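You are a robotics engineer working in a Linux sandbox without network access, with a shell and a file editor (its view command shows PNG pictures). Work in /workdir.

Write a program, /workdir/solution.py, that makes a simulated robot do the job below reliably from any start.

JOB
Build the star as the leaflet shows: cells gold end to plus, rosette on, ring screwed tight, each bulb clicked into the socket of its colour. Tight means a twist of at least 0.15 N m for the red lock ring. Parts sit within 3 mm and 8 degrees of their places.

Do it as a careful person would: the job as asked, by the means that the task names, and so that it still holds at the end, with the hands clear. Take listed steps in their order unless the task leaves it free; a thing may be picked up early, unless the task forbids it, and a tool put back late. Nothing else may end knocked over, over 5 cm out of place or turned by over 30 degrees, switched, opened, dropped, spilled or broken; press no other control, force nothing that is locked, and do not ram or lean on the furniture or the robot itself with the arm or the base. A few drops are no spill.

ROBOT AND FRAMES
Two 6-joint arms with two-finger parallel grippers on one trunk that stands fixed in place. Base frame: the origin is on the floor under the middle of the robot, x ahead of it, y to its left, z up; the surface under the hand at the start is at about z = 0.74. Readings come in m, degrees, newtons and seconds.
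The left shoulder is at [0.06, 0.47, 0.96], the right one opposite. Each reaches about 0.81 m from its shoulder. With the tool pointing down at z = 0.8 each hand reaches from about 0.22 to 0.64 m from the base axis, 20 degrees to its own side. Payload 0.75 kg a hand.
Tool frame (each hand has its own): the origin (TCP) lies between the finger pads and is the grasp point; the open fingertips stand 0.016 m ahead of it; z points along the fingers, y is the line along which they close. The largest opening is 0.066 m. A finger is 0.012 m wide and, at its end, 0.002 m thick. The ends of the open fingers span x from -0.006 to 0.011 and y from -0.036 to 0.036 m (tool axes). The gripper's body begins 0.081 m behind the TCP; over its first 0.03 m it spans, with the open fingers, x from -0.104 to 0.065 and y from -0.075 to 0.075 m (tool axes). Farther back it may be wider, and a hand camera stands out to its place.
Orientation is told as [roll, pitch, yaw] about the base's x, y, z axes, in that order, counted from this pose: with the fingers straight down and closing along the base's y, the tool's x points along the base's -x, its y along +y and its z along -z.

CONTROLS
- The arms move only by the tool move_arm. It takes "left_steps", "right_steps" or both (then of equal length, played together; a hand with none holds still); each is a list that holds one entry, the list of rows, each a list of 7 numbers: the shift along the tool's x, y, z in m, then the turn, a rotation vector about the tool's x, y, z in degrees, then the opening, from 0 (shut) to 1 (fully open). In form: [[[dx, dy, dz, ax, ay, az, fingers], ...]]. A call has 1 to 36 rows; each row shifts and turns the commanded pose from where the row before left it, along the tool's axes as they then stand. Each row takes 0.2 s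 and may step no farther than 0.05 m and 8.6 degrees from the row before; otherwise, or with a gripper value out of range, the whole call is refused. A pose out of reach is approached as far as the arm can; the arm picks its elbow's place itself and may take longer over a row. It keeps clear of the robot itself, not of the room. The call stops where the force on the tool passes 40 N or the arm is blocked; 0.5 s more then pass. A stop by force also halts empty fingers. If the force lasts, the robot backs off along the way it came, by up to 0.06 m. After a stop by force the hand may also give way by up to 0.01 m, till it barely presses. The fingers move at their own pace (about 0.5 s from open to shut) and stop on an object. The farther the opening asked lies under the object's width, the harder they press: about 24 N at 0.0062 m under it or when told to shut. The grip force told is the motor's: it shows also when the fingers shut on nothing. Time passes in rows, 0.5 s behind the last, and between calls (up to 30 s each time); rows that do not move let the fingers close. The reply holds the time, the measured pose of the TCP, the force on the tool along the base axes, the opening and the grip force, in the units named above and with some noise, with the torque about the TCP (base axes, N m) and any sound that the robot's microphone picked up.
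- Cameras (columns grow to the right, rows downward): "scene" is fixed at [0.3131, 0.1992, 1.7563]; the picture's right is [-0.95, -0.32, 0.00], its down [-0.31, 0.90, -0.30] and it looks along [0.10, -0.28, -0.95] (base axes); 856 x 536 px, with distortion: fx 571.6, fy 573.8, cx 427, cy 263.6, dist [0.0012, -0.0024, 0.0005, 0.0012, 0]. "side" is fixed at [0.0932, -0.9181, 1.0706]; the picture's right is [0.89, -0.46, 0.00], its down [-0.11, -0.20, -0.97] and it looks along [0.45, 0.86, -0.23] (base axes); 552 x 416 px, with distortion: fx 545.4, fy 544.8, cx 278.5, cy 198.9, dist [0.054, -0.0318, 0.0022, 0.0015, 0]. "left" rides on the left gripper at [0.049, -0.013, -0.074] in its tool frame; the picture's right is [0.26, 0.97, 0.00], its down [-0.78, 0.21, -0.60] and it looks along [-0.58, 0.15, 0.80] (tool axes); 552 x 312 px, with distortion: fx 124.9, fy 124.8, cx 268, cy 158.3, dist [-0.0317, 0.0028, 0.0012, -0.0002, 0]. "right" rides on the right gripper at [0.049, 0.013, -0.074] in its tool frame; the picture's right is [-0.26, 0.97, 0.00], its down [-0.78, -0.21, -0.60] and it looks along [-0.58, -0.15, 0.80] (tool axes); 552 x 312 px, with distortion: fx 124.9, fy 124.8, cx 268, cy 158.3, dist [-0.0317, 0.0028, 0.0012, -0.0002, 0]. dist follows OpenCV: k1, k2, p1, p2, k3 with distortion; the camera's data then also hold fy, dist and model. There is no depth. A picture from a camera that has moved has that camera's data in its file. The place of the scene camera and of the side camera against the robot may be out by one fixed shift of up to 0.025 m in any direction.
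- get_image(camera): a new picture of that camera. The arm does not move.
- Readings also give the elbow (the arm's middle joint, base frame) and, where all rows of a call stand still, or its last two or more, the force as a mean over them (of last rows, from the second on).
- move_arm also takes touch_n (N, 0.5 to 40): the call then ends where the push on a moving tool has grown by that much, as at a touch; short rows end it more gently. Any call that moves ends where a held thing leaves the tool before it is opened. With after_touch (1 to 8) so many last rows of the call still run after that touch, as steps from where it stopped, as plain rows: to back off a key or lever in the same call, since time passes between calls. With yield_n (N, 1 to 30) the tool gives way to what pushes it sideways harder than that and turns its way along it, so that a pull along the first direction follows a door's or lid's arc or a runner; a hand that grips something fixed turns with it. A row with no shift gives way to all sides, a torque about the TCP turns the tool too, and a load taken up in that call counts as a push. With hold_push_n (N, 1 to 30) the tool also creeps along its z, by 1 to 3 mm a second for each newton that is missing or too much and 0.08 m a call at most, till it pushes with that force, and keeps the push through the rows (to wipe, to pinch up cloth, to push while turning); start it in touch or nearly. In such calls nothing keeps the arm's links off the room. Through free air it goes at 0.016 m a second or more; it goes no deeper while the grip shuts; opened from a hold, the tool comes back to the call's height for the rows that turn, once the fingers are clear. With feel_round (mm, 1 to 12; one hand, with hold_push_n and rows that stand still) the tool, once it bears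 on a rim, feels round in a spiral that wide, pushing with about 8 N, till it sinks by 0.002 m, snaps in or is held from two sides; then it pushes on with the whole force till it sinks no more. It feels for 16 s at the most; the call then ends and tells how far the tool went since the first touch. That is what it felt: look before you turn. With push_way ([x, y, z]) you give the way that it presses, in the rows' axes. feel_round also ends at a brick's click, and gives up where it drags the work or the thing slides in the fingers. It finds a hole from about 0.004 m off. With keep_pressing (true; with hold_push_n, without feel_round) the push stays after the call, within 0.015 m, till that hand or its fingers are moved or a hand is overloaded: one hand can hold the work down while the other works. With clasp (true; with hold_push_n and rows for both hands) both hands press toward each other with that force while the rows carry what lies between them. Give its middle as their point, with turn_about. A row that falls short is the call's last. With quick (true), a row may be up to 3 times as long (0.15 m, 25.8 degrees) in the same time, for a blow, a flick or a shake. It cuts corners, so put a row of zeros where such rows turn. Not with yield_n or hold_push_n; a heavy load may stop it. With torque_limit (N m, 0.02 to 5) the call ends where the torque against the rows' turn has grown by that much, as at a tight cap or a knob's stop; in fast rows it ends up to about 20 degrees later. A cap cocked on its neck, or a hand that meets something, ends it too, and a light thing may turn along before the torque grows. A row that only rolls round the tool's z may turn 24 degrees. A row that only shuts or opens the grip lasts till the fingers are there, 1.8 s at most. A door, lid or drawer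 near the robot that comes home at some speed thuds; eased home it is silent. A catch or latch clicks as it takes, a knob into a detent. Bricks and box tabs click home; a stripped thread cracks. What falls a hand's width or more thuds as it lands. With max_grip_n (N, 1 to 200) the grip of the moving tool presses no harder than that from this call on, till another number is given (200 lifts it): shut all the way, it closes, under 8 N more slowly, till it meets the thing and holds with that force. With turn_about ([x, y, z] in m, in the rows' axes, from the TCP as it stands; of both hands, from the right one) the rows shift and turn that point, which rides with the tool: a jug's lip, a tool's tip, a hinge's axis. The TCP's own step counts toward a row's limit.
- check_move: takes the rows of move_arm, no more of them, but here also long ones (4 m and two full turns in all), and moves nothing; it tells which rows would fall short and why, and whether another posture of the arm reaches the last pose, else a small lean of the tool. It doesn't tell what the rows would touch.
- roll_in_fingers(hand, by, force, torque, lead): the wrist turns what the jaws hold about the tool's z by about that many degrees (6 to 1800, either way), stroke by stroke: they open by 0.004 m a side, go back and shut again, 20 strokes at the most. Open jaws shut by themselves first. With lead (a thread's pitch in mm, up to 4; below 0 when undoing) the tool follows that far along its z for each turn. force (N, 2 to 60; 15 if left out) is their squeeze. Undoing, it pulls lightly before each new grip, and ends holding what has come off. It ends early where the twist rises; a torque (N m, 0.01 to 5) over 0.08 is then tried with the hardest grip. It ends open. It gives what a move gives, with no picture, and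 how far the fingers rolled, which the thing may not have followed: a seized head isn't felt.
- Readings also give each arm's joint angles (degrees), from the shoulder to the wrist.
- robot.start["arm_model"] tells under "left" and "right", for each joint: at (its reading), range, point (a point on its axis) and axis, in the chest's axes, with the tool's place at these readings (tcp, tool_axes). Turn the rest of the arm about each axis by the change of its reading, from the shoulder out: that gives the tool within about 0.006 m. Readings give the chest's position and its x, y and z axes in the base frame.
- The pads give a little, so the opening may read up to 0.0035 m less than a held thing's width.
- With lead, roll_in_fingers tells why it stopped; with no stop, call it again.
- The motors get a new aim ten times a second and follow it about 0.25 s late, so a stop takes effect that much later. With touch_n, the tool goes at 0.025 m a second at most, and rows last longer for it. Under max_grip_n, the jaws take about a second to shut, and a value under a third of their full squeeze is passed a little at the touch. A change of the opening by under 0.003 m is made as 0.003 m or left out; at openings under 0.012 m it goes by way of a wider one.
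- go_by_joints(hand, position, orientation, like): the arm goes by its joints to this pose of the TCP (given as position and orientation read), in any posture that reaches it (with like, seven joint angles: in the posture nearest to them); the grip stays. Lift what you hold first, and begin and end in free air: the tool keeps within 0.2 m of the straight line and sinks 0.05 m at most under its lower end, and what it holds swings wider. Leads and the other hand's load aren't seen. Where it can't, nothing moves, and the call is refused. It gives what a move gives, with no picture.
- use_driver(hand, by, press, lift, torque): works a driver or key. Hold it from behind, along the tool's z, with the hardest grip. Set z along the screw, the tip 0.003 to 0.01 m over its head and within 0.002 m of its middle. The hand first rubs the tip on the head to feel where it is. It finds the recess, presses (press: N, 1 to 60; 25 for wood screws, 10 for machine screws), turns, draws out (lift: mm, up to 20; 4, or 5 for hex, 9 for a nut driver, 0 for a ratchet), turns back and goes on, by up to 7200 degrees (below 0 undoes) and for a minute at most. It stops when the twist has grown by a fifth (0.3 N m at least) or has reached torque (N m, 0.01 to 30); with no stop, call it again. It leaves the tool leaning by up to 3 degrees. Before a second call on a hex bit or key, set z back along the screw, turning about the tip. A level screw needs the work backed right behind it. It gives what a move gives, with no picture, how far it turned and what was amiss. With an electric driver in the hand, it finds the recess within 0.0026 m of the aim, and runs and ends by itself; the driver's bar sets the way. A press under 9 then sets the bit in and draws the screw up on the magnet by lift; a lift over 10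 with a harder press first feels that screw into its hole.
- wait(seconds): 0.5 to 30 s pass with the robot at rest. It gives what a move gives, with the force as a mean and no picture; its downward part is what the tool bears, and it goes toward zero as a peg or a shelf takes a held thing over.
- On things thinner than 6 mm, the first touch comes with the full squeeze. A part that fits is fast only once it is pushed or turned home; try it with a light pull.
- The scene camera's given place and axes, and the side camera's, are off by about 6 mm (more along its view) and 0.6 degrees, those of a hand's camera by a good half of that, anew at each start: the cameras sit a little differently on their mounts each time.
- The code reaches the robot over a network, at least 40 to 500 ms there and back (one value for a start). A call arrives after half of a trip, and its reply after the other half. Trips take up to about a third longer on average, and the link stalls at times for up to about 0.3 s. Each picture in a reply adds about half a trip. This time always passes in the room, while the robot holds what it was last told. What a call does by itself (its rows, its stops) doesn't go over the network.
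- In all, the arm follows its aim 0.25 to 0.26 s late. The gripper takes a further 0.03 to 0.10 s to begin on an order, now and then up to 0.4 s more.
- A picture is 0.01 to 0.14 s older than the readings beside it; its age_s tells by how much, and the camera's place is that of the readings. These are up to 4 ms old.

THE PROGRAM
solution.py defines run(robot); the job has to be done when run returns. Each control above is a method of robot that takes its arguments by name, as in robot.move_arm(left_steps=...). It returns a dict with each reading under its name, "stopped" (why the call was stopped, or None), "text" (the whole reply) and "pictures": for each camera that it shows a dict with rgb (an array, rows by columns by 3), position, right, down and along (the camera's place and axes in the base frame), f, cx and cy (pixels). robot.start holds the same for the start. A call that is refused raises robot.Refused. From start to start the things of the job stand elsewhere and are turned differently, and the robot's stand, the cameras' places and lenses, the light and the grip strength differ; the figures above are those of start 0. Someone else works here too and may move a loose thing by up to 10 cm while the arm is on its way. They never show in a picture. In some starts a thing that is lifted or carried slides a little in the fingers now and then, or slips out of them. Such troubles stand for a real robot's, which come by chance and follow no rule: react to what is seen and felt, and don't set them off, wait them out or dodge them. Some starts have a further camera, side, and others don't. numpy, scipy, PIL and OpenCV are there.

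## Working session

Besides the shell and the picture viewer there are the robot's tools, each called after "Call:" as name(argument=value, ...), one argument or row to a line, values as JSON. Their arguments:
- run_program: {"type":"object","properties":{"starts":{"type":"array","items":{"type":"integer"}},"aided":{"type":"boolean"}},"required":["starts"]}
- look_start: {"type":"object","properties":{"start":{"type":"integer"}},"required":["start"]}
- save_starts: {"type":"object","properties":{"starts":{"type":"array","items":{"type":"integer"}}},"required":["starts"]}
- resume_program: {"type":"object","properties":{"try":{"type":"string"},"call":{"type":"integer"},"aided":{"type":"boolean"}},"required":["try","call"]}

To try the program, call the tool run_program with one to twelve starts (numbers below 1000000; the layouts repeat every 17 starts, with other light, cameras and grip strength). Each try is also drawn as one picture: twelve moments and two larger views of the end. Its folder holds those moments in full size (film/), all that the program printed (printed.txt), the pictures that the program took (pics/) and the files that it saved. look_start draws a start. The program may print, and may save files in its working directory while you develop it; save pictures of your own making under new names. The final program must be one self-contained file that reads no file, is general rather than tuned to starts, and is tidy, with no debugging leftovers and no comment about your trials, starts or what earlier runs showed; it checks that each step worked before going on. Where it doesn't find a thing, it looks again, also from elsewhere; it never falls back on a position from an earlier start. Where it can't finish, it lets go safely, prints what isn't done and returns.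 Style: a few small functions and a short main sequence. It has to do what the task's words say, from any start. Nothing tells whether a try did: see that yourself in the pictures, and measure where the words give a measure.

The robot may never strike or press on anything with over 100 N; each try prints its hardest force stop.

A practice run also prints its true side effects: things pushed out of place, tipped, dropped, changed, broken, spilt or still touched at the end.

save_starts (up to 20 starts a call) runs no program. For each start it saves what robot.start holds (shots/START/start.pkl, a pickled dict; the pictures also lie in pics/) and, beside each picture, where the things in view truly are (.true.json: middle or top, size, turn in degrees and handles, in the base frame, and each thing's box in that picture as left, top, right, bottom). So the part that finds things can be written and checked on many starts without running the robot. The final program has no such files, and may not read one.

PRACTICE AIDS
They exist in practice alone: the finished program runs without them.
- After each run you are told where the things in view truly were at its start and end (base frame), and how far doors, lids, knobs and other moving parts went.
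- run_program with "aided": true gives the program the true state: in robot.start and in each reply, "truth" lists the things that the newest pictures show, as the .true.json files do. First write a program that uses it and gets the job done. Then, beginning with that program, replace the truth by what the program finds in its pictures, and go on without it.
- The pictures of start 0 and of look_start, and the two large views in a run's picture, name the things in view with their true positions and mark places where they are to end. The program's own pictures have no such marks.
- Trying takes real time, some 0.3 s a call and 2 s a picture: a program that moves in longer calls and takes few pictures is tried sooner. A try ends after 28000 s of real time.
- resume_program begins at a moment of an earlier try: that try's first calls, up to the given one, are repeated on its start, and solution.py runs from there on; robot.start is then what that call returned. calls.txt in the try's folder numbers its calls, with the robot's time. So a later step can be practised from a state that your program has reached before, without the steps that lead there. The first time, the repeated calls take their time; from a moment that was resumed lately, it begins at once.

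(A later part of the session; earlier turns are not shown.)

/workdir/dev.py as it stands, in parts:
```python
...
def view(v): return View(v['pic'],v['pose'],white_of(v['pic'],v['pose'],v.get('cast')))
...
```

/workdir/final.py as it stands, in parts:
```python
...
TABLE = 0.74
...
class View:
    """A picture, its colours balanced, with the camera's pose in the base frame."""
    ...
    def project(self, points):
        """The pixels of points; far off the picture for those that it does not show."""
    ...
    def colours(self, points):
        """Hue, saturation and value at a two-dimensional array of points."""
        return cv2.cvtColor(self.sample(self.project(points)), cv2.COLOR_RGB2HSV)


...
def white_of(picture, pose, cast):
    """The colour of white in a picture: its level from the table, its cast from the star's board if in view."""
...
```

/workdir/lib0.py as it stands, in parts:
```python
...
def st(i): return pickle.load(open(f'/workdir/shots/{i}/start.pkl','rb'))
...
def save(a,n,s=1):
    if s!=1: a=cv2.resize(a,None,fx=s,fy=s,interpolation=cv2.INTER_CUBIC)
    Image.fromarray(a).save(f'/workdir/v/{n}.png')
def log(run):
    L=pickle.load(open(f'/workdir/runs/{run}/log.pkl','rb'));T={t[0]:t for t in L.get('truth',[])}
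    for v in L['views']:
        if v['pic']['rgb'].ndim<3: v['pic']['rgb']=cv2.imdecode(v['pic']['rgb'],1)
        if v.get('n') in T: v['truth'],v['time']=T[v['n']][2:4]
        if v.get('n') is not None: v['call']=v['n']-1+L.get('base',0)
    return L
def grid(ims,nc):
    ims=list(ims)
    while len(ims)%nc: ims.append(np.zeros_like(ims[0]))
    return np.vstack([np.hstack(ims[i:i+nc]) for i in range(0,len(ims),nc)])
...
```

View /workdir/v/h1.png

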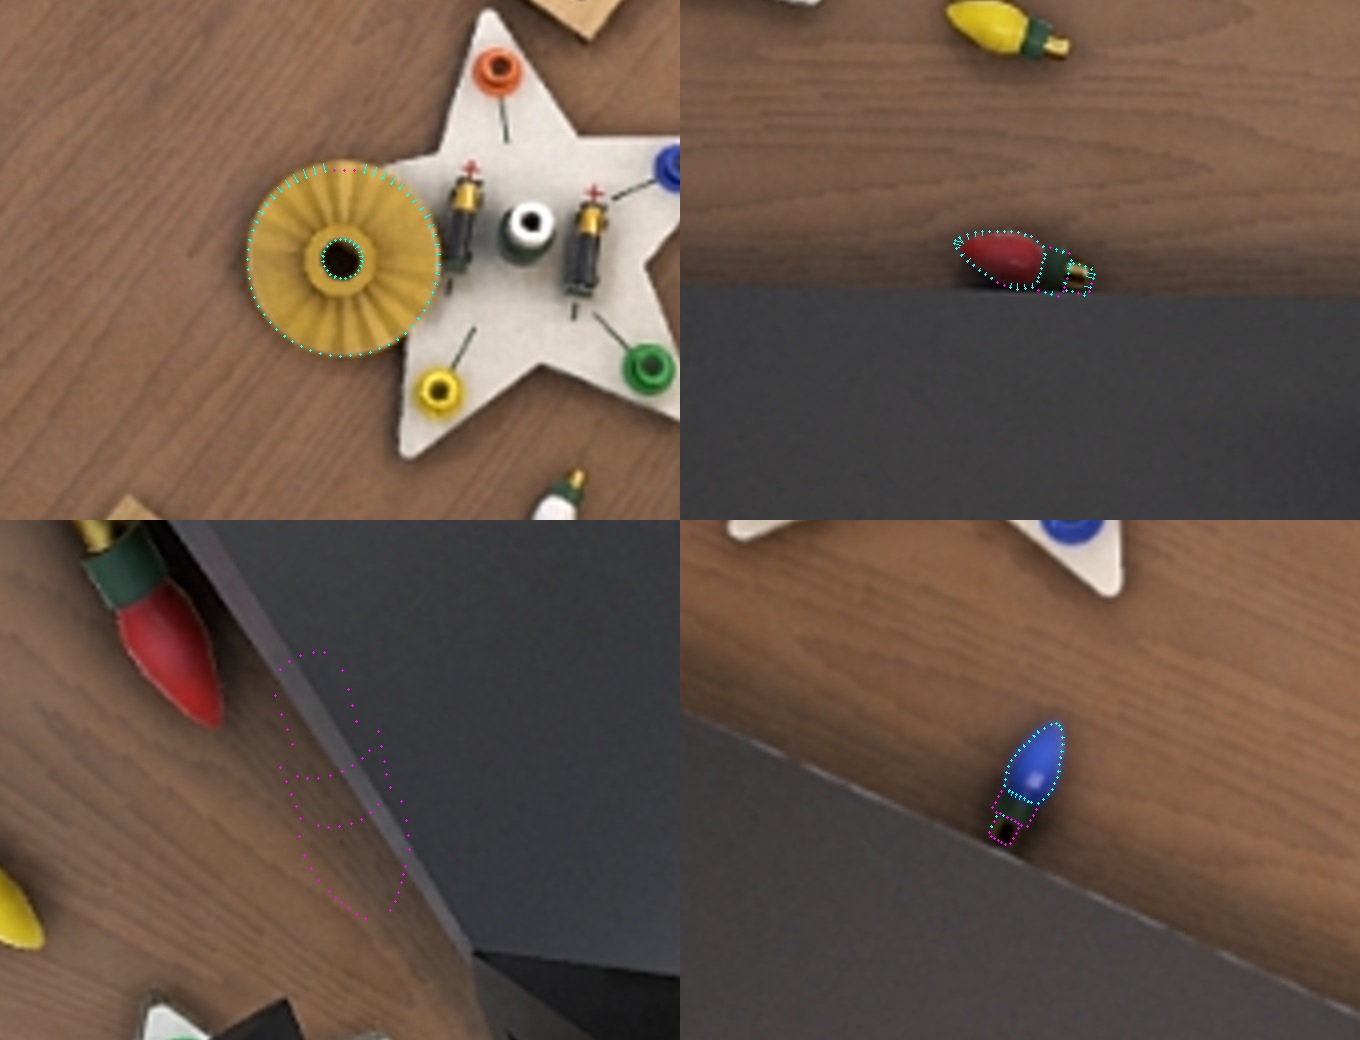

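```bash
cd /workdir; python3 - <<'EOF'
from dev import *
import glob
ims=[]
for run in sorted(glob.glob('runs/04[2]_*')+glob.glob('runs/03[67]_*')):
    run=run[5:];L=log(run);v=[v for v in L['views'] if v['h']=='scene'][-1];V=View(v['pic'],v['pose'],white_of(v['pic'],v['pose'],None))
    x=np.arange(.1,.3,.001);out=[]
    for y in(-.35,-.2,0,.2,.35):
        h=V.colours(np.stack(np.broadcast_arrays(x[None],y+np.linspace(-.03,.03,7)[:,None],TABLE),-1));s=np.median(h[...,1]*(h[...,0]<60),0)
        out.append(x[np.where(s<.2)[0]][x[np.where(s<.2)[0]]<.24].max(initial=0))
    print(run,np.round(np.array(out)*1e3),v['pose'][:3,3])
L=log('042_start21');vs=[v for v in L['views'] if v['h']!='scene' and v.get('call',0)>324]
save(grid([cv2.resize(v['pic']['rgb'],None,fx=1.4,fy=1.4) for v in vs[:4]]+[cv2.resize(cv2.imread('start0/pics/000_side.png')[...,::-1],(773,437)),cv2.resize(st(21)['pictures']['scene']['rgb'],(773,437))],2),'h1')
for v in vs[:4]: print(v['pose'][:3,3])
EOF
```

```text
036_start4 [179. 181. 184. 187. 188.] [ 0.11 -0.05  1.89]
036_start5 [182. 176. 175. 174. 172.] [ 0.21 -0.3   2.13]
036_start6 [183. 184. 184. 185. 186.] [ 0.1  -0.24  2.1 ]
036_start7 [162. 164. 166. 167. 168.] [ 0.33 -0.05  1.84]
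036_start8 [177. 176. 175. 173. 172.] [0.27 0.3  1.85]
036_start9 [159. 160. 162. 163. 164.] [0.62 0.05 1.84]
037_start10 [166. 166. 165. 164. 164.] [ 0.29 -0.23  1.93]
037_start11 [165. 165. 163. 163. 161.] [ 0.34 -0.04  1.87]
037_start12 [175. 174. 173. 171. 239.] [0.38 0.09 1.76]
037_start13 [165. 167. 168. 171. 173.] [ 0.3  -0.19  1.82]
037_start14 [182. 183. 184. 185. 186.] [0.05 0.19 2.09]
037_start15 [167. 185. 169. 169. 170.] [ 0.34 -0.34  1.77]
037_start16 [199. 196. 194. 193. 191.] [-0.02 -0.22  2.14]
042_start17 [167. 168. 172. 171. 239.] [0.19 0.29 2.09]
042_start18 [167. 167. 166. 166. 166.] [0.35 0.32 1.84]
042_start20 [176. 176. 174. 172. 171.] [ 0.15 -0.06  2.16]
042_start21 [178. 186. 182. 185. 187.] [ 0.12 -0.09  1.89]
042_start22 [174. 172. 171. 169. 168.] [0.34 0.14 1.84]
042_start23 [176. 177. 178. 179. 180.] [ 0.22 -0.21  2.14]
[ 0.22 -0.2   0.98]
[ 0.14 -0.26  0.96]
[ 0.19 -0.19  0.98]
[ 0.18 -0.19  0.99]
```

View /workdir/v/h1.png

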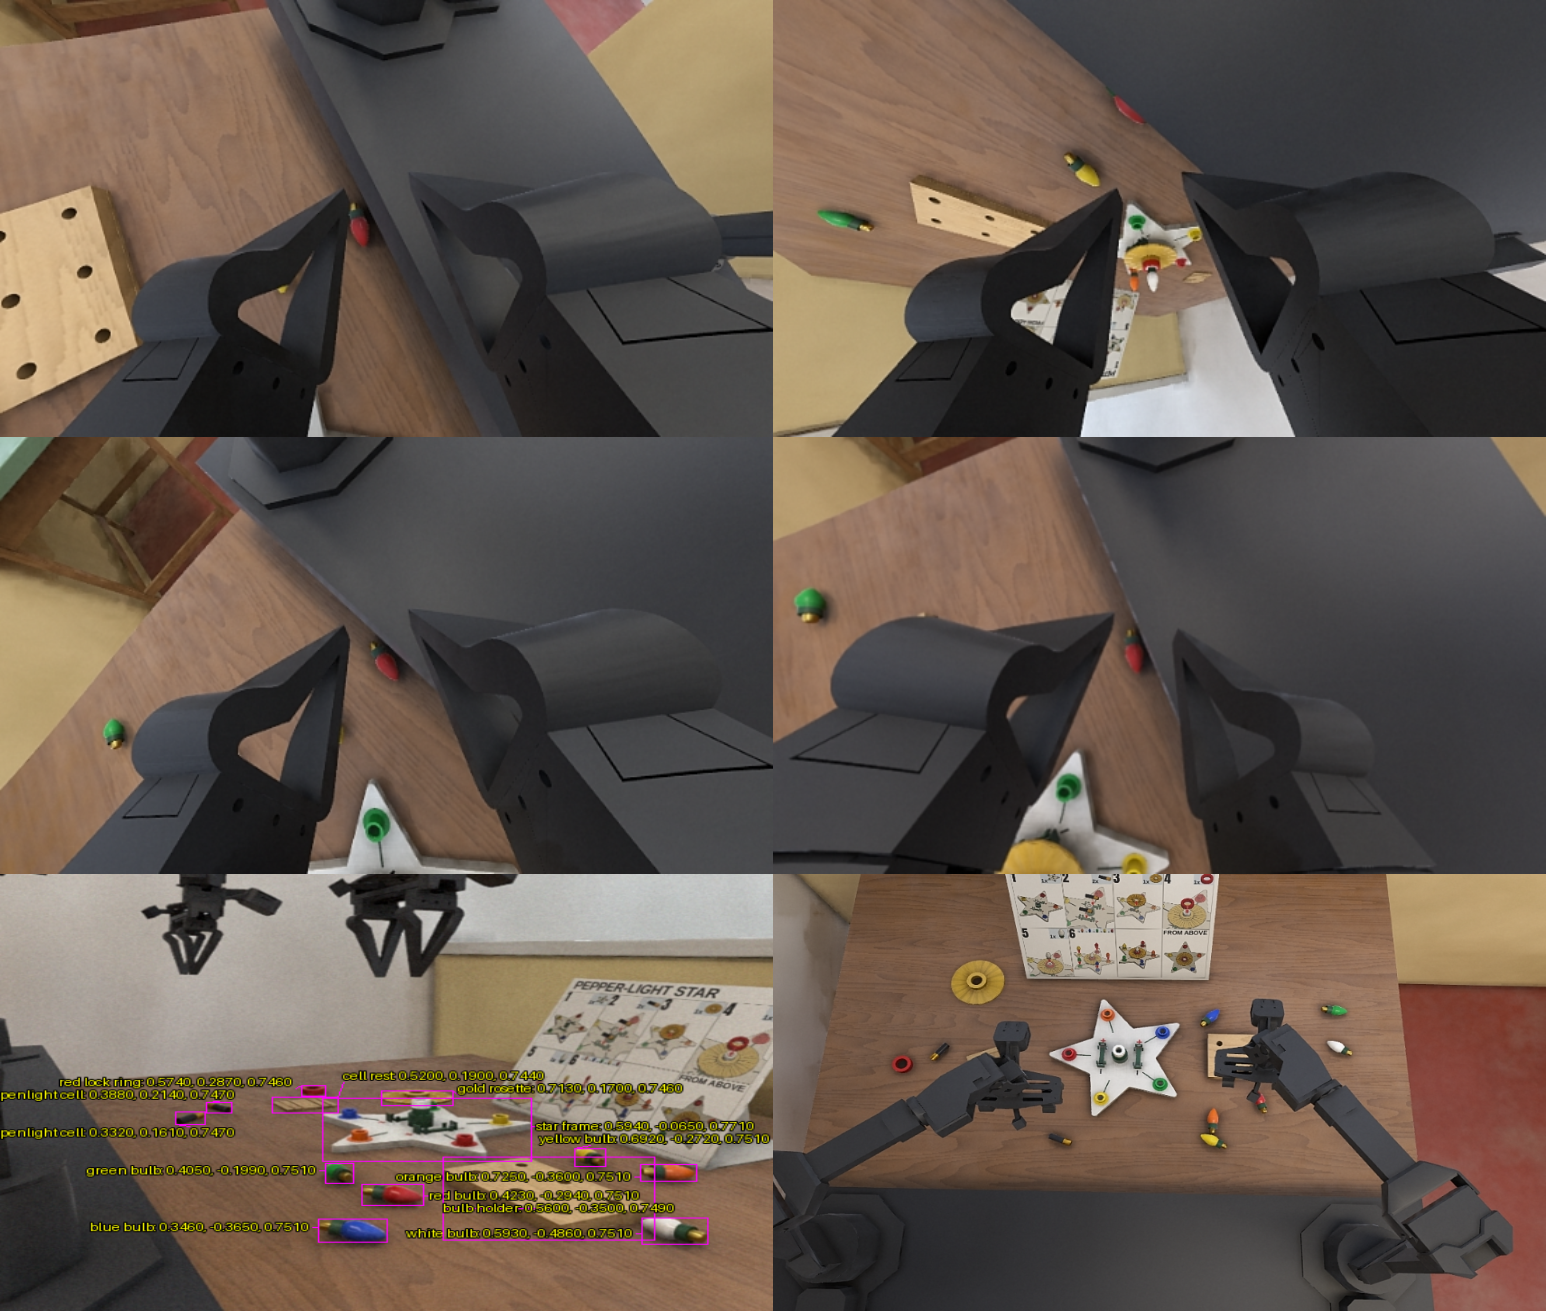

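```bash
cd /workdir; python3 - <<'EOF'
from dev import *
import glob
for run in ['042_start21','042_start23','042_start17','037_start12','037_start16','037_start14']:
    L=log(run);A=[];B=[];foot=[]
    for v in L['views']:
        if v['h']=='scene' or v.get('by')=='find_mount' or v['call']<100: continue
        V=view(v);c=v['pose'][:3,3];x=np.arange(.0,.34,.001)
        if abs(c[1])>.3: continue
        P=np.stack(np.broadcast_arrays(x[None],c[1]+np.linspace(-.03,.03,7)[:,None],TABLE),-1);u=V.project(P)
        if (u<3).any() or (u[...,0]>548).any() or (u[...,1]>308).any(): continue
        h=V.colours(P);s=np.median(h[...,1]*(h[...,0]<60),0);w=s>.2;e=np.where(~w[:-1]&w[1:])[0]
        if len(e)==1: (foot if c[0]>.18 else A).append((round(c[0],3),round(c[2],3),round(x[e[0]],3)))
    print(run,'foot',[f[2] for f in foot][:12],'behind',A[:6],[round(z-(z-TABLE)*(.17-cx)/(e-cx),3) for cx,z,e in A if cx<.155][:6])
EOF
```

```text
042_start21 foot [np.float64(0.134), np.float64(0.174), np.float64(0.177), np.float64(0.176)] behind [] []
042_start23 foot [] behind [] []
042_start17 foot [np.float64(0.101), np.float64(0.094), np.float64(0.181), np.float64(0.18), np.float64(0.182), np.float64(0.181), np.float64(0.181), np.float64(0.088), np.float64(0.11), np.float64(0.106), np.float64(0.043), np.float64(0.027)] behind [] []
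037_start12 foot [np.float64(0.231), np.float64(0.241)] behind [] []
037_start16 foot [np.float64(0.1), np.float64(0.01), np.float64(0.128), np.float64(0.122)] behind [] []
037_start14 foot [np.float64(0.172), np.float64(0.169), np.float64(0.106)] behind [] []
```

```bash
cd /workdir && ls && wc -l src/*.py && grep -n "0.205" src/*.py
```

```text
build.py
cal0.pkl
cal0.py
dev.py
e1.py
e10.py
e11.py
e12.py
e13.py
e14.py
e15.py
e16.py
e17.py
e18.py
e19.py
e2.py
e20.py
e21.py
e22.py
e23.py
e24.py
e3.py
e4.py
e5.py
e6.py
e7.py
e8.py
e9.py
ev.py
ev2.py
exhelp.py
exlog.py
exparm.py
exrun.py
final.py
fing.py
held.pkl
hv.py
kin.py
lay.py
le.py
lib0.py
mkres.py
mv.py
nv.py
pics
res.pkl
runs
sends.py
shots
simplan.py
solution.py
sp_a.txt
sp_b.txt
src
src_old1
src_old2
src_old3
src_old4
src_old5
src_old6
start0
t.py
t2.py
v
vis0.py
  125 src/10_geometry.py
  176 src/20_vision.py
  188 src/30_shapes.py
  107 src/40_finding.py
  298 src/50_arm.py
  221 src/60_planning.py
   98 src/70_bench.py
  197 src/80_handling.py
  191 src/90_job.py
 1601 total
src/60_planning.py:26:        self.heights = np.select([x < 0.205, x > 0.79], [0.845, 1.0], TABLE).astype(np.float32)
```

```bash
cd /workdir && cat src/60_*.py
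```

```text
# ---------------------------------------------------------------- planning

GRID = 0.002
TILTS = (0, 15, 25, 35, 45, 50)
Grasp = namedtuple("Grasp", "cost arm attitude width")
Plan = namedtuple("Plan", "cost grasp target")
Stroke = namedtuple("Stroke", "cost arm tool way")


def cell_of(points):
    index = np.round((points[..., :2] - MAP_CORNER) / GRID).astype(int)
    return tuple(np.clip(index[..., k], 0, round(MAP_SIZE[k] / GRID) - 1) for k in (0, 1))


def widen(heights, margin):
    return cv2.dilate(heights, cv2.getStructuringElement(cv2.MORPH_ELLIPSE, (2 * round(margin / GRID) + 1,) * 2))


class Relief:
    """The heights of the table, the robot's stand, the leaflet and some things, to tell where there is room."""

    def __init__(self, things):
        self.things, x = things, map_points(0, GRID)[..., 0]
        self.heights = np.select([x < 0.205, x > 0.79], [0.845, 1.0], TABLE).astype(np.float32)
        for thing in things:
            points = apply(thing.pose, thing.points)
            np.maximum.at(self.heights, cell_of(points), points[:, 2].astype(np.float32))
        self.widened = [widen(self.heights, margin) for margin in (0.002, 0.006, 0.012)]

    def including(self, thing):
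        return Relief([*self.things, thing])

    def room(self, points, level):
        return (points[:, 2] - self.widened[level][cell_of(points)]).min()

    def crowding(self, tool, opening):
        """0 where the hand has ample room, 1 or 2 where it has less and infinity where it does not fit."""
        finger = FINGER_POINTS + [0, opening / 2, 0]
        fingers, body = apply(tool, np.r_[finger, finger * [1, -1, 1]]), apply(tool, HAND_POINTS)
        fingers[:, 2] = np.maximum(fingers[:, 2], TABLE + 0.002)
        if self.room(fingers, 0) < 0.001 or self.room(body, 1) < 0.005:
            return np.inf
        return int(self.room(fingers, 1) < 0.001) + int(self.room(body, 2) < 0.01)


def strain(arm, tool):
    """How near a pose is to the arm's limits; infinity if it, or the way down to it, is beyond them."""
    q = arm.solve(tool)
    if q is None or arm.solve(shift(z=0.04) @ tool, q) is None:
        return np.inf
    spare = np.minimum(q - arm.offsets - JOINT_LOW, JOINT_HIGH - q + arm.offsets)
    return 2 * (np.maximum(0, 1 - spare / [10, 12, 20, 25, 10, 25])**2).sum() + max(0, 1 - (q[4] - 20) / 15)**2


def grip_pose(thing, attitude, width):
    """The tool's pose on a thing, with the open fingertips just off its floor, and how far that raised it.

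    The attitude is a heading, counted from a lying thing's axis, a tilt toward it and a lean to the side.
    """
    heading, tilt, lean = attitude
    pose, flat = thing.pose, is_lying(thing.pose)
    centre = pose[:3, 3] + max(thing.floor, 0) * UP
    floor = pose[2, 3] + (max(thing.floor, -thing.width / 2) if flat else thing.floor)
    heading += bearing(pose[:, 2]) * flat
    tool = shift(*centre) @ turn("z", heading) @ turn("x", lean) @ turn("y", 180 - tilt) @ shift(*-PINCH)
    tips = np.array(list(product((-0.002, 0.008), np.array([-1, 1]) * (width + PLAY + 0.005) / 2, [FINGERTIP])))
    rise = max(0, floor + 0.0015 - apply(tool, tips)[:, 2].min()) / way_up(tool)[2]
    return shift(*rise * way_up(tool)) @ tool, rise * flat


def attitudes(thing):
    """The attitudes in which the fingers can hold a thing, each with the width between them and a cost."""
    if not is_lying(thing.pose):
        return [((heading, tilt, 0), thing.width, 0) for heading in range(0, 360, 20) for tilt in TILTS]
    across = [((end + skew, tilt, lean), thing.width, (skew / 12)**2 + (lean / 15)**2) for end, skew, tilt, lean
              in product((0, 180), (0, -18, 18), (-45, -40, -35, -30, -15, 0, 15, 30, 45), range(-30, 31, 10))]
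    return across + [((side, tilt, 0), 0.05, 3) for side in (-90, 90) for tilt in TILTS if not thing.socket]


def grasps(arms, thing, relief):
    """The ways to grip a thing where it rests, best first; those tried before or seen end-on count as worse."""
    found = []
    for attitude, width, cost in attitudes(thing):
        tool, rise = grip_pose(thing, attitude, width)
        cost += (attitude[1] / 50)**2 + (max(rise - 0.002, 0) / 0.004)**2
        for arm in arms if rise < 0.0085 else ():
            total = cost + strain(arm, tool)
            if total < np.inf:
                eye = apply(inv(thing.pose), arm.camera(tool)[:3, 3])
                total += 5 * (is_lying(thing.pose) and abs(angle_between(eye, UP) - 90) > 62)
                total += sum(2 for old in thing.tried if old.arm is arm and norm(np.subtract(old.attitude, attitude)) < 15)
                found.append(Grasp(total + relief.crowding(tool, width + PLAY), arm, attitude, width))
    return sorted((grasp for grasp in found if grasp.cost < np.inf), key=lambda grasp: grasp.cost)


def placing(arm, held, width, target, relief):
    """The cost of the best way to put a held part at a target, and the target spun about its axis for it."""
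    best = np.inf, target
    for spin in range(0, 360, 6):
        tool = target @ turn("z", spin) @ inv(held)
        cost = (angle_between(tool[:3, 2], -UP) / 50)**2 + (tool[2, 1] / 0.25)**2
        cost += strain(arm, tool) if cost < min(best[0], 6) else np.inf
        if cost < best[0]:
            cost += relief.crowding(tool, width + 0.006)
            best = min(best, (cost, target @ turn("z", spin)), key=lambda entry: entry[0])
    return best


def plan_move(options, thing, target, relief):
    """The best of some grasps for taking a thing to a target, at an infinite cost if none of them will do."""
    best, known = Plan(np.inf, None, None), {}
    for grasp in options:
        if grasp.cost >= best.cost:
            break
        held = inv(grip_pose(thing, grasp.attitude, grasp.width)[0]) @ thing.pose
        key = grasp.arm, grasp.width, *np.round(held[:3, 2], 2)
        if key not in known:
            known[key] = placing(grasp.arm, held, grasp.width, target, relief)[0]
        if grasp.cost + known[key] < best.cost:
            best = Plan(grasp.cost + known[key], grasp, target)
    return best


def free_rests(part, arm, occupied):
    """Poses in which a part could lie for an arm, those with most room, in good reach and close by first."""
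    points = map_points(TABLE, 0.04).reshape(-1, 3)
    clear = GRID * cv2.distanceTransform((~occupied).astype(np.uint8), cv2.DIST_L2, 3)[cell_of(points)]
    rests = []
    for point, room in zip(points, clear - np.abs(part.profile).max()):
        inward = (SHOULDER[arm.side] - point)[:2]
        if room > 0.012 and 0.25 < norm(inward) < 0.6 and abs(point[1]) < 0.54:
            cost = abs(norm(inward) - 0.45) - 3 * min(room, 0.04) + 0.3 * norm(point - part.pose[:3, 3])
            rests += [(cost + abs(yaw) / 1500, shift(*point[:2]) @ turn("z", bearing(inward) + yaw) @ part.rests[0])
                      for yaw in ((0, 30, -30, 60, -60, 90, -90) if is_lying(part.rests[0]) else (0,))]
    return [pose for _, pose in sorted(rests, key=lambda entry: entry[0])]


def plan_fitting(arms, part, star, relief):
    return plan_move(grasps(arms, part, relief.including(part)), part, star.pose @ part.seat, relief)


def plan_detour(arms, part, star, relief, keep_free=False):
    """The best way to lay a part down elsewhere, counting what it costs to fit it from there."""
    options, best = grasps(arms, part, relief.including(part)), Plan(np.inf, None, None)
    able = [SHOULDER[side] for side in {grasp.arm.side for grasp in options}]
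    later = Relief([star if thing.name == star.name else thing for thing in relief.things])
    for arm in sorted(arms, key=lambda arm: norm(SHOULDER[arm.side] - part.pose[:3, 3])):
        rests = [rest for rest in free_rests(part, arm, (relief.heights > TABLE + 0.002) | keep_free)
                 if any(norm((shoulder - rest[:3, 3])[:2]) < 0.62 for shoulder in able)]
        for count, rest in enumerate(rests[:50]):
            if best.cost < 4 + count / 5:
                break
            plan = plan_move(options, part, rest, relief)
            if plan.cost / 2 < best.cost:
                onward = plan_fitting([arm], part.at(rest), star, later).cost
                best = min(best, plan._replace(cost=plan.cost / 2 + min(onward, 30)), key=lambda entry: entry.cost)
    return best


def plan_nudge(arms, part, relief, length=0.04):
    """The best stroke of the fingertips for pushing a part to where it can be gripped."""
    best, around = Stroke(np.inf, None, None, None), relief.including(part)
    points, centre = apply(part.pose, part.points), part.pose[:3, 3]
    for angle in range(0, 360, 20):
        way, moved = polar(1, angle), part.at(shift(*polar(length, angle)) @ part.pose)
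        if min(relief.room(points + far * way, 0) for far in (length / 2, length)) < -0.005:
            continue
        onward = min((grasp.cost for grasp in grasps(arms, moved, relief.including(moved))), default=20)
        onward += 2 * sum(relief.room(points + far * way, 2) < -0.005 for far in (length / 2, length, 2 * length))
        back = np.r_[(centre + ((points - centre) @ way).min() * way)[:2], points[:, 2].min() + 0.003]
        for arm, behind, skew, tilt in product(arms, (0.012, 0.022, 0.032), range(-180, 180, 30), (0, 20, 35, 50)):
            tool = pointing(back - behind * way, angle + skew, tilt) @ shift(z=-FINGERTIP)
            stroke = (behind + length) * way
            cost = onward + 100 * behind + (tilt / 50)**2 + abs(np.sin(np.radians(skew)))
            cost += strain(arm, tool) + strain(arm, shift(*stroke) @ tool) if cost < best.cost else 0
            if cost < best.cost:
                cost += around.crowding(tool, PLAY) + relief.crowding(shift(*stroke) @ tool, PLAY)
                best = min(best, Stroke(cost, arm, tool, stroke), key=lambda entry: entry.cost)
    return best


# With its post here and a socket toward the right shoulder, all of the star is in good reach.
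BEST_PLACE = np.array([0.405, 0.01, TABLE])


def glide(start, end, late=1, turn_late=1, count=12):
    """Level poses from one to another; the shift along y and the turn come late by these powers."""
    way, swing = end[:3, 3] - start[:3, 3], wrap(bearing(end[:, 0]) - bearing(start[:, 0]))
    return [shift(*start[:3, 3] + way * [part, part**late, 0]) @ turn("z", bearing(start[:, 0]) + swing * part**turn_late)
            for part in np.linspace(0, 1, count)]


def swept(path, margin):
    """The cells of the table that the star passes over or near."""
    area = np.zeros(np.round(MAP_SIZE / GRID).astype(int), np.uint8)
    for pose in path:
        outline = [np.c_[cell_of(apply(pose, STAR_CORNERS))[::-1]].astype(np.int32)]
        cv2.polylines(cv2.fillPoly(area, outline, 1), outline, True, 1, round(2 * margin / GRID))
    return area > 0


def in_the_way(things, area):
    return [thing for thing in things if thing.pose is not None and area[cell_of(apply(thing.pose, thing.points[::7]))].any()]


def plan_slide(star, blocks, parts):
    """The way along which to slide the star into good reach, past the blocks and through few parts."""
    best, yaw = (np.inf, None), bearing(star.pose[:, 0])
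    for x, y, skew in product((0, -0.015, 0.015, -0.03, 0.03), (0, -0.015, 0.015, -0.03, 0.03), (0, -8, 8, -16, 16)):
        point = BEST_PLACE + [x, y, 0]
        swing = (bearing(SHOULDER["right"] - point) + skew - SOCKET_ANGLE["orange"] - yaw) % 72
        for swing, late, turn_late in product((swing, swing - 72), (1, 3), (1, 3, 0.5)):
            cost = (x * x + y * y) / 0.015**2 + (skew / 8)**2 + (swing / 45)**2 + 0.1 * (late != 1) + 0.1 * (turn_late != 1)
            if cost < best[0]:
                way = star.pose, shift(*point) @ turn("z", yaw + swing), late, turn_late
                path = glide(*way)[1:]
                cost += 8 * len(in_the_way(blocks, swept(path, 0.008))) + len(in_the_way(parts, swept(path, 0.016)))
                best = min(best, (cost, way), key=lambda entry: entry[0])
    return glide(*best[1], count=40)
```

```bash
cd /workdir && cat src/70_*.py
```

```text
# ------------------------------------------------------------------- bench

# Poses from which a hand camera is calibrated: distance short of the star, heading, tilt, roll and height.
LOOKOUTS = [(0, 0, 25, 0, 0.93), (0, 30, 10, -60, 0.9), (0.17, 20, 50, 0, 0.88), (0.2, -15, 30, 20, 0.95),
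            (0, -35, 35, 0, 0.88), (0, -30, 10, 60, 0.9)]
AFAR = {"level": 0.02, "height": 0.02, "dip": 0.6}


class Bench:
    """The robot and what it knows of the things on the table."""

    def __init__(self, robot):
        self.robot, self.arms = robot, [Arm(robot, side) for side in SHOULDER]
        self.star = Thing("star frame", star_shape, STAR_POINTS, 0.25, 0.026, 0.042)
        self.blocks = [Block("bulb holder", 0.19, 0.11, 0.018), Block("cell rest", 0.07, 0.084, 0.0065)]
        self.cells = [make_cell("first", 0.04), make_cell("second", -0.04)]
        self.rosette, self.ring = make_rosette(), make_ring()
        self.bulbs = [make_bulb(colour) for colour in ("white", *SOCKETS)]
        self.parts = [*self.cells, self.rosette, self.ring, *self.bulbs]
        self.scene_pose = camera_pose(robot.start["pictures"]["scene"])
        self.sightings, self.stars, self.home, self.tight = [], [], None, False

    def set_star(self, pose):
        self.star.pose = pose
        for part in self.parts:
            part.pose = pose @ part.seat if part.seated else part.pose

    def relief(self, without=None):
        return Relief([thing for thing in [self.star, *self.blocks, *self.parts]
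                       if thing.pose is not None and thing is not without])

    def nearest(self, point):
        return min(self.arms, key=lambda arm: norm(point - SHOULDER[arm.side]))

    def scene(self):
        picture = self.robot.get_image(camera="scene")["pictures"]["scene"]
        return View(picture, self.scene_pose, white_of(picture, self.scene_pose, None))

    def overview(self):
        """Move both arms aside, and find the star in a picture of the scene camera."""
        for arm in self.arms:
            arm.park()
        for _ in range(3):
            view = self.scene()
            pose = find(view, self.star, **AFAR)
            if pose is not None:
                self.set_star(pose)
                return view
        raise Trouble("the star frame is not to be seen")

    def calibrate(self):
        """Look at the star from several sides with both hands; then bring the scene camera into line."""
        for _ in range(3):
            self.overview()
            before, sightings = self.star.pose, []
            for arm in self.arms:
                outward = bearing(before[:3, 3] - SHOULDER[arm.side])
                for short, heading, tilt, roll, height in LOOKOUTS:
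                    poses = (pointing(before[:3, 3] * [1, 1, 0] - polar(short + more, outward, -height),
                                      outward + heading, tilt) @ turn("z", roll) for more in np.arange(0, 0.3, 0.02))
                    pose = next(filter(arm.is_easy, poses), None)
                    if pose is not None:
                        arm.travel(pose)
                        sightings.append(sight_star(arm, len(self.stars), before))
                arm.park()
            self.overview()
            sightings = [sighting for sighting in sightings if sighting]
            if gap(before, self.star.pose) < 0.003 and len(sightings) >= 8:
                self.sightings += sightings
                self.stars = calibrate(self.arms, self.sightings, self.stars + [before])
                self.scene_pose = self.stars[-1] @ inv(self.star.pose) @ self.scene_pose
                return self.set_star(self.stars[-1])
        raise Trouble("the hand cameras could not be calibrated")

    def locate(self, view, part, hub=0.062):
        """Search a view for a part, which may also lie on something else, but not this near to the star's post."""
        taken = [(apply(self.star.pose, centre), 0.018) for centre in SOCKETS.values()] + [(self.star.pose[:3, 3], hub)]
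        taken += [(other.pose[:3, 3], 0.012) for other in self.parts if other is not part and other.pose is not None]
        part.pose = spot(view, part, taken, self.blocks[0])
        if part.pose is not None and (is_lying(part.pose) or part.bore):
            rise = np.median(self.relief(part).heights[cell_of(apply(part.pose, part.points))]) - TABLE
            ray = (view.pose - part.pose)[:3, 3]
            raised = shift(*ray * rise / ray[2]) @ part.pose
            part.pose = fit(view, part.shape, raised, slack(raised)).pose

    def survey(self):
        """Bring the poses of all loose things up to date; those not seen become None."""
        view = self.overview()
        for thing in self.blocks:
            thing.pose = find(view, thing)
        loose = [part for part in self.parts if not part.seated]
        for part in loose:
            part.pose = measure(view, part, part.pose)
        for part in loose:
            if part.pose is None:
                self.locate(view, part)
```

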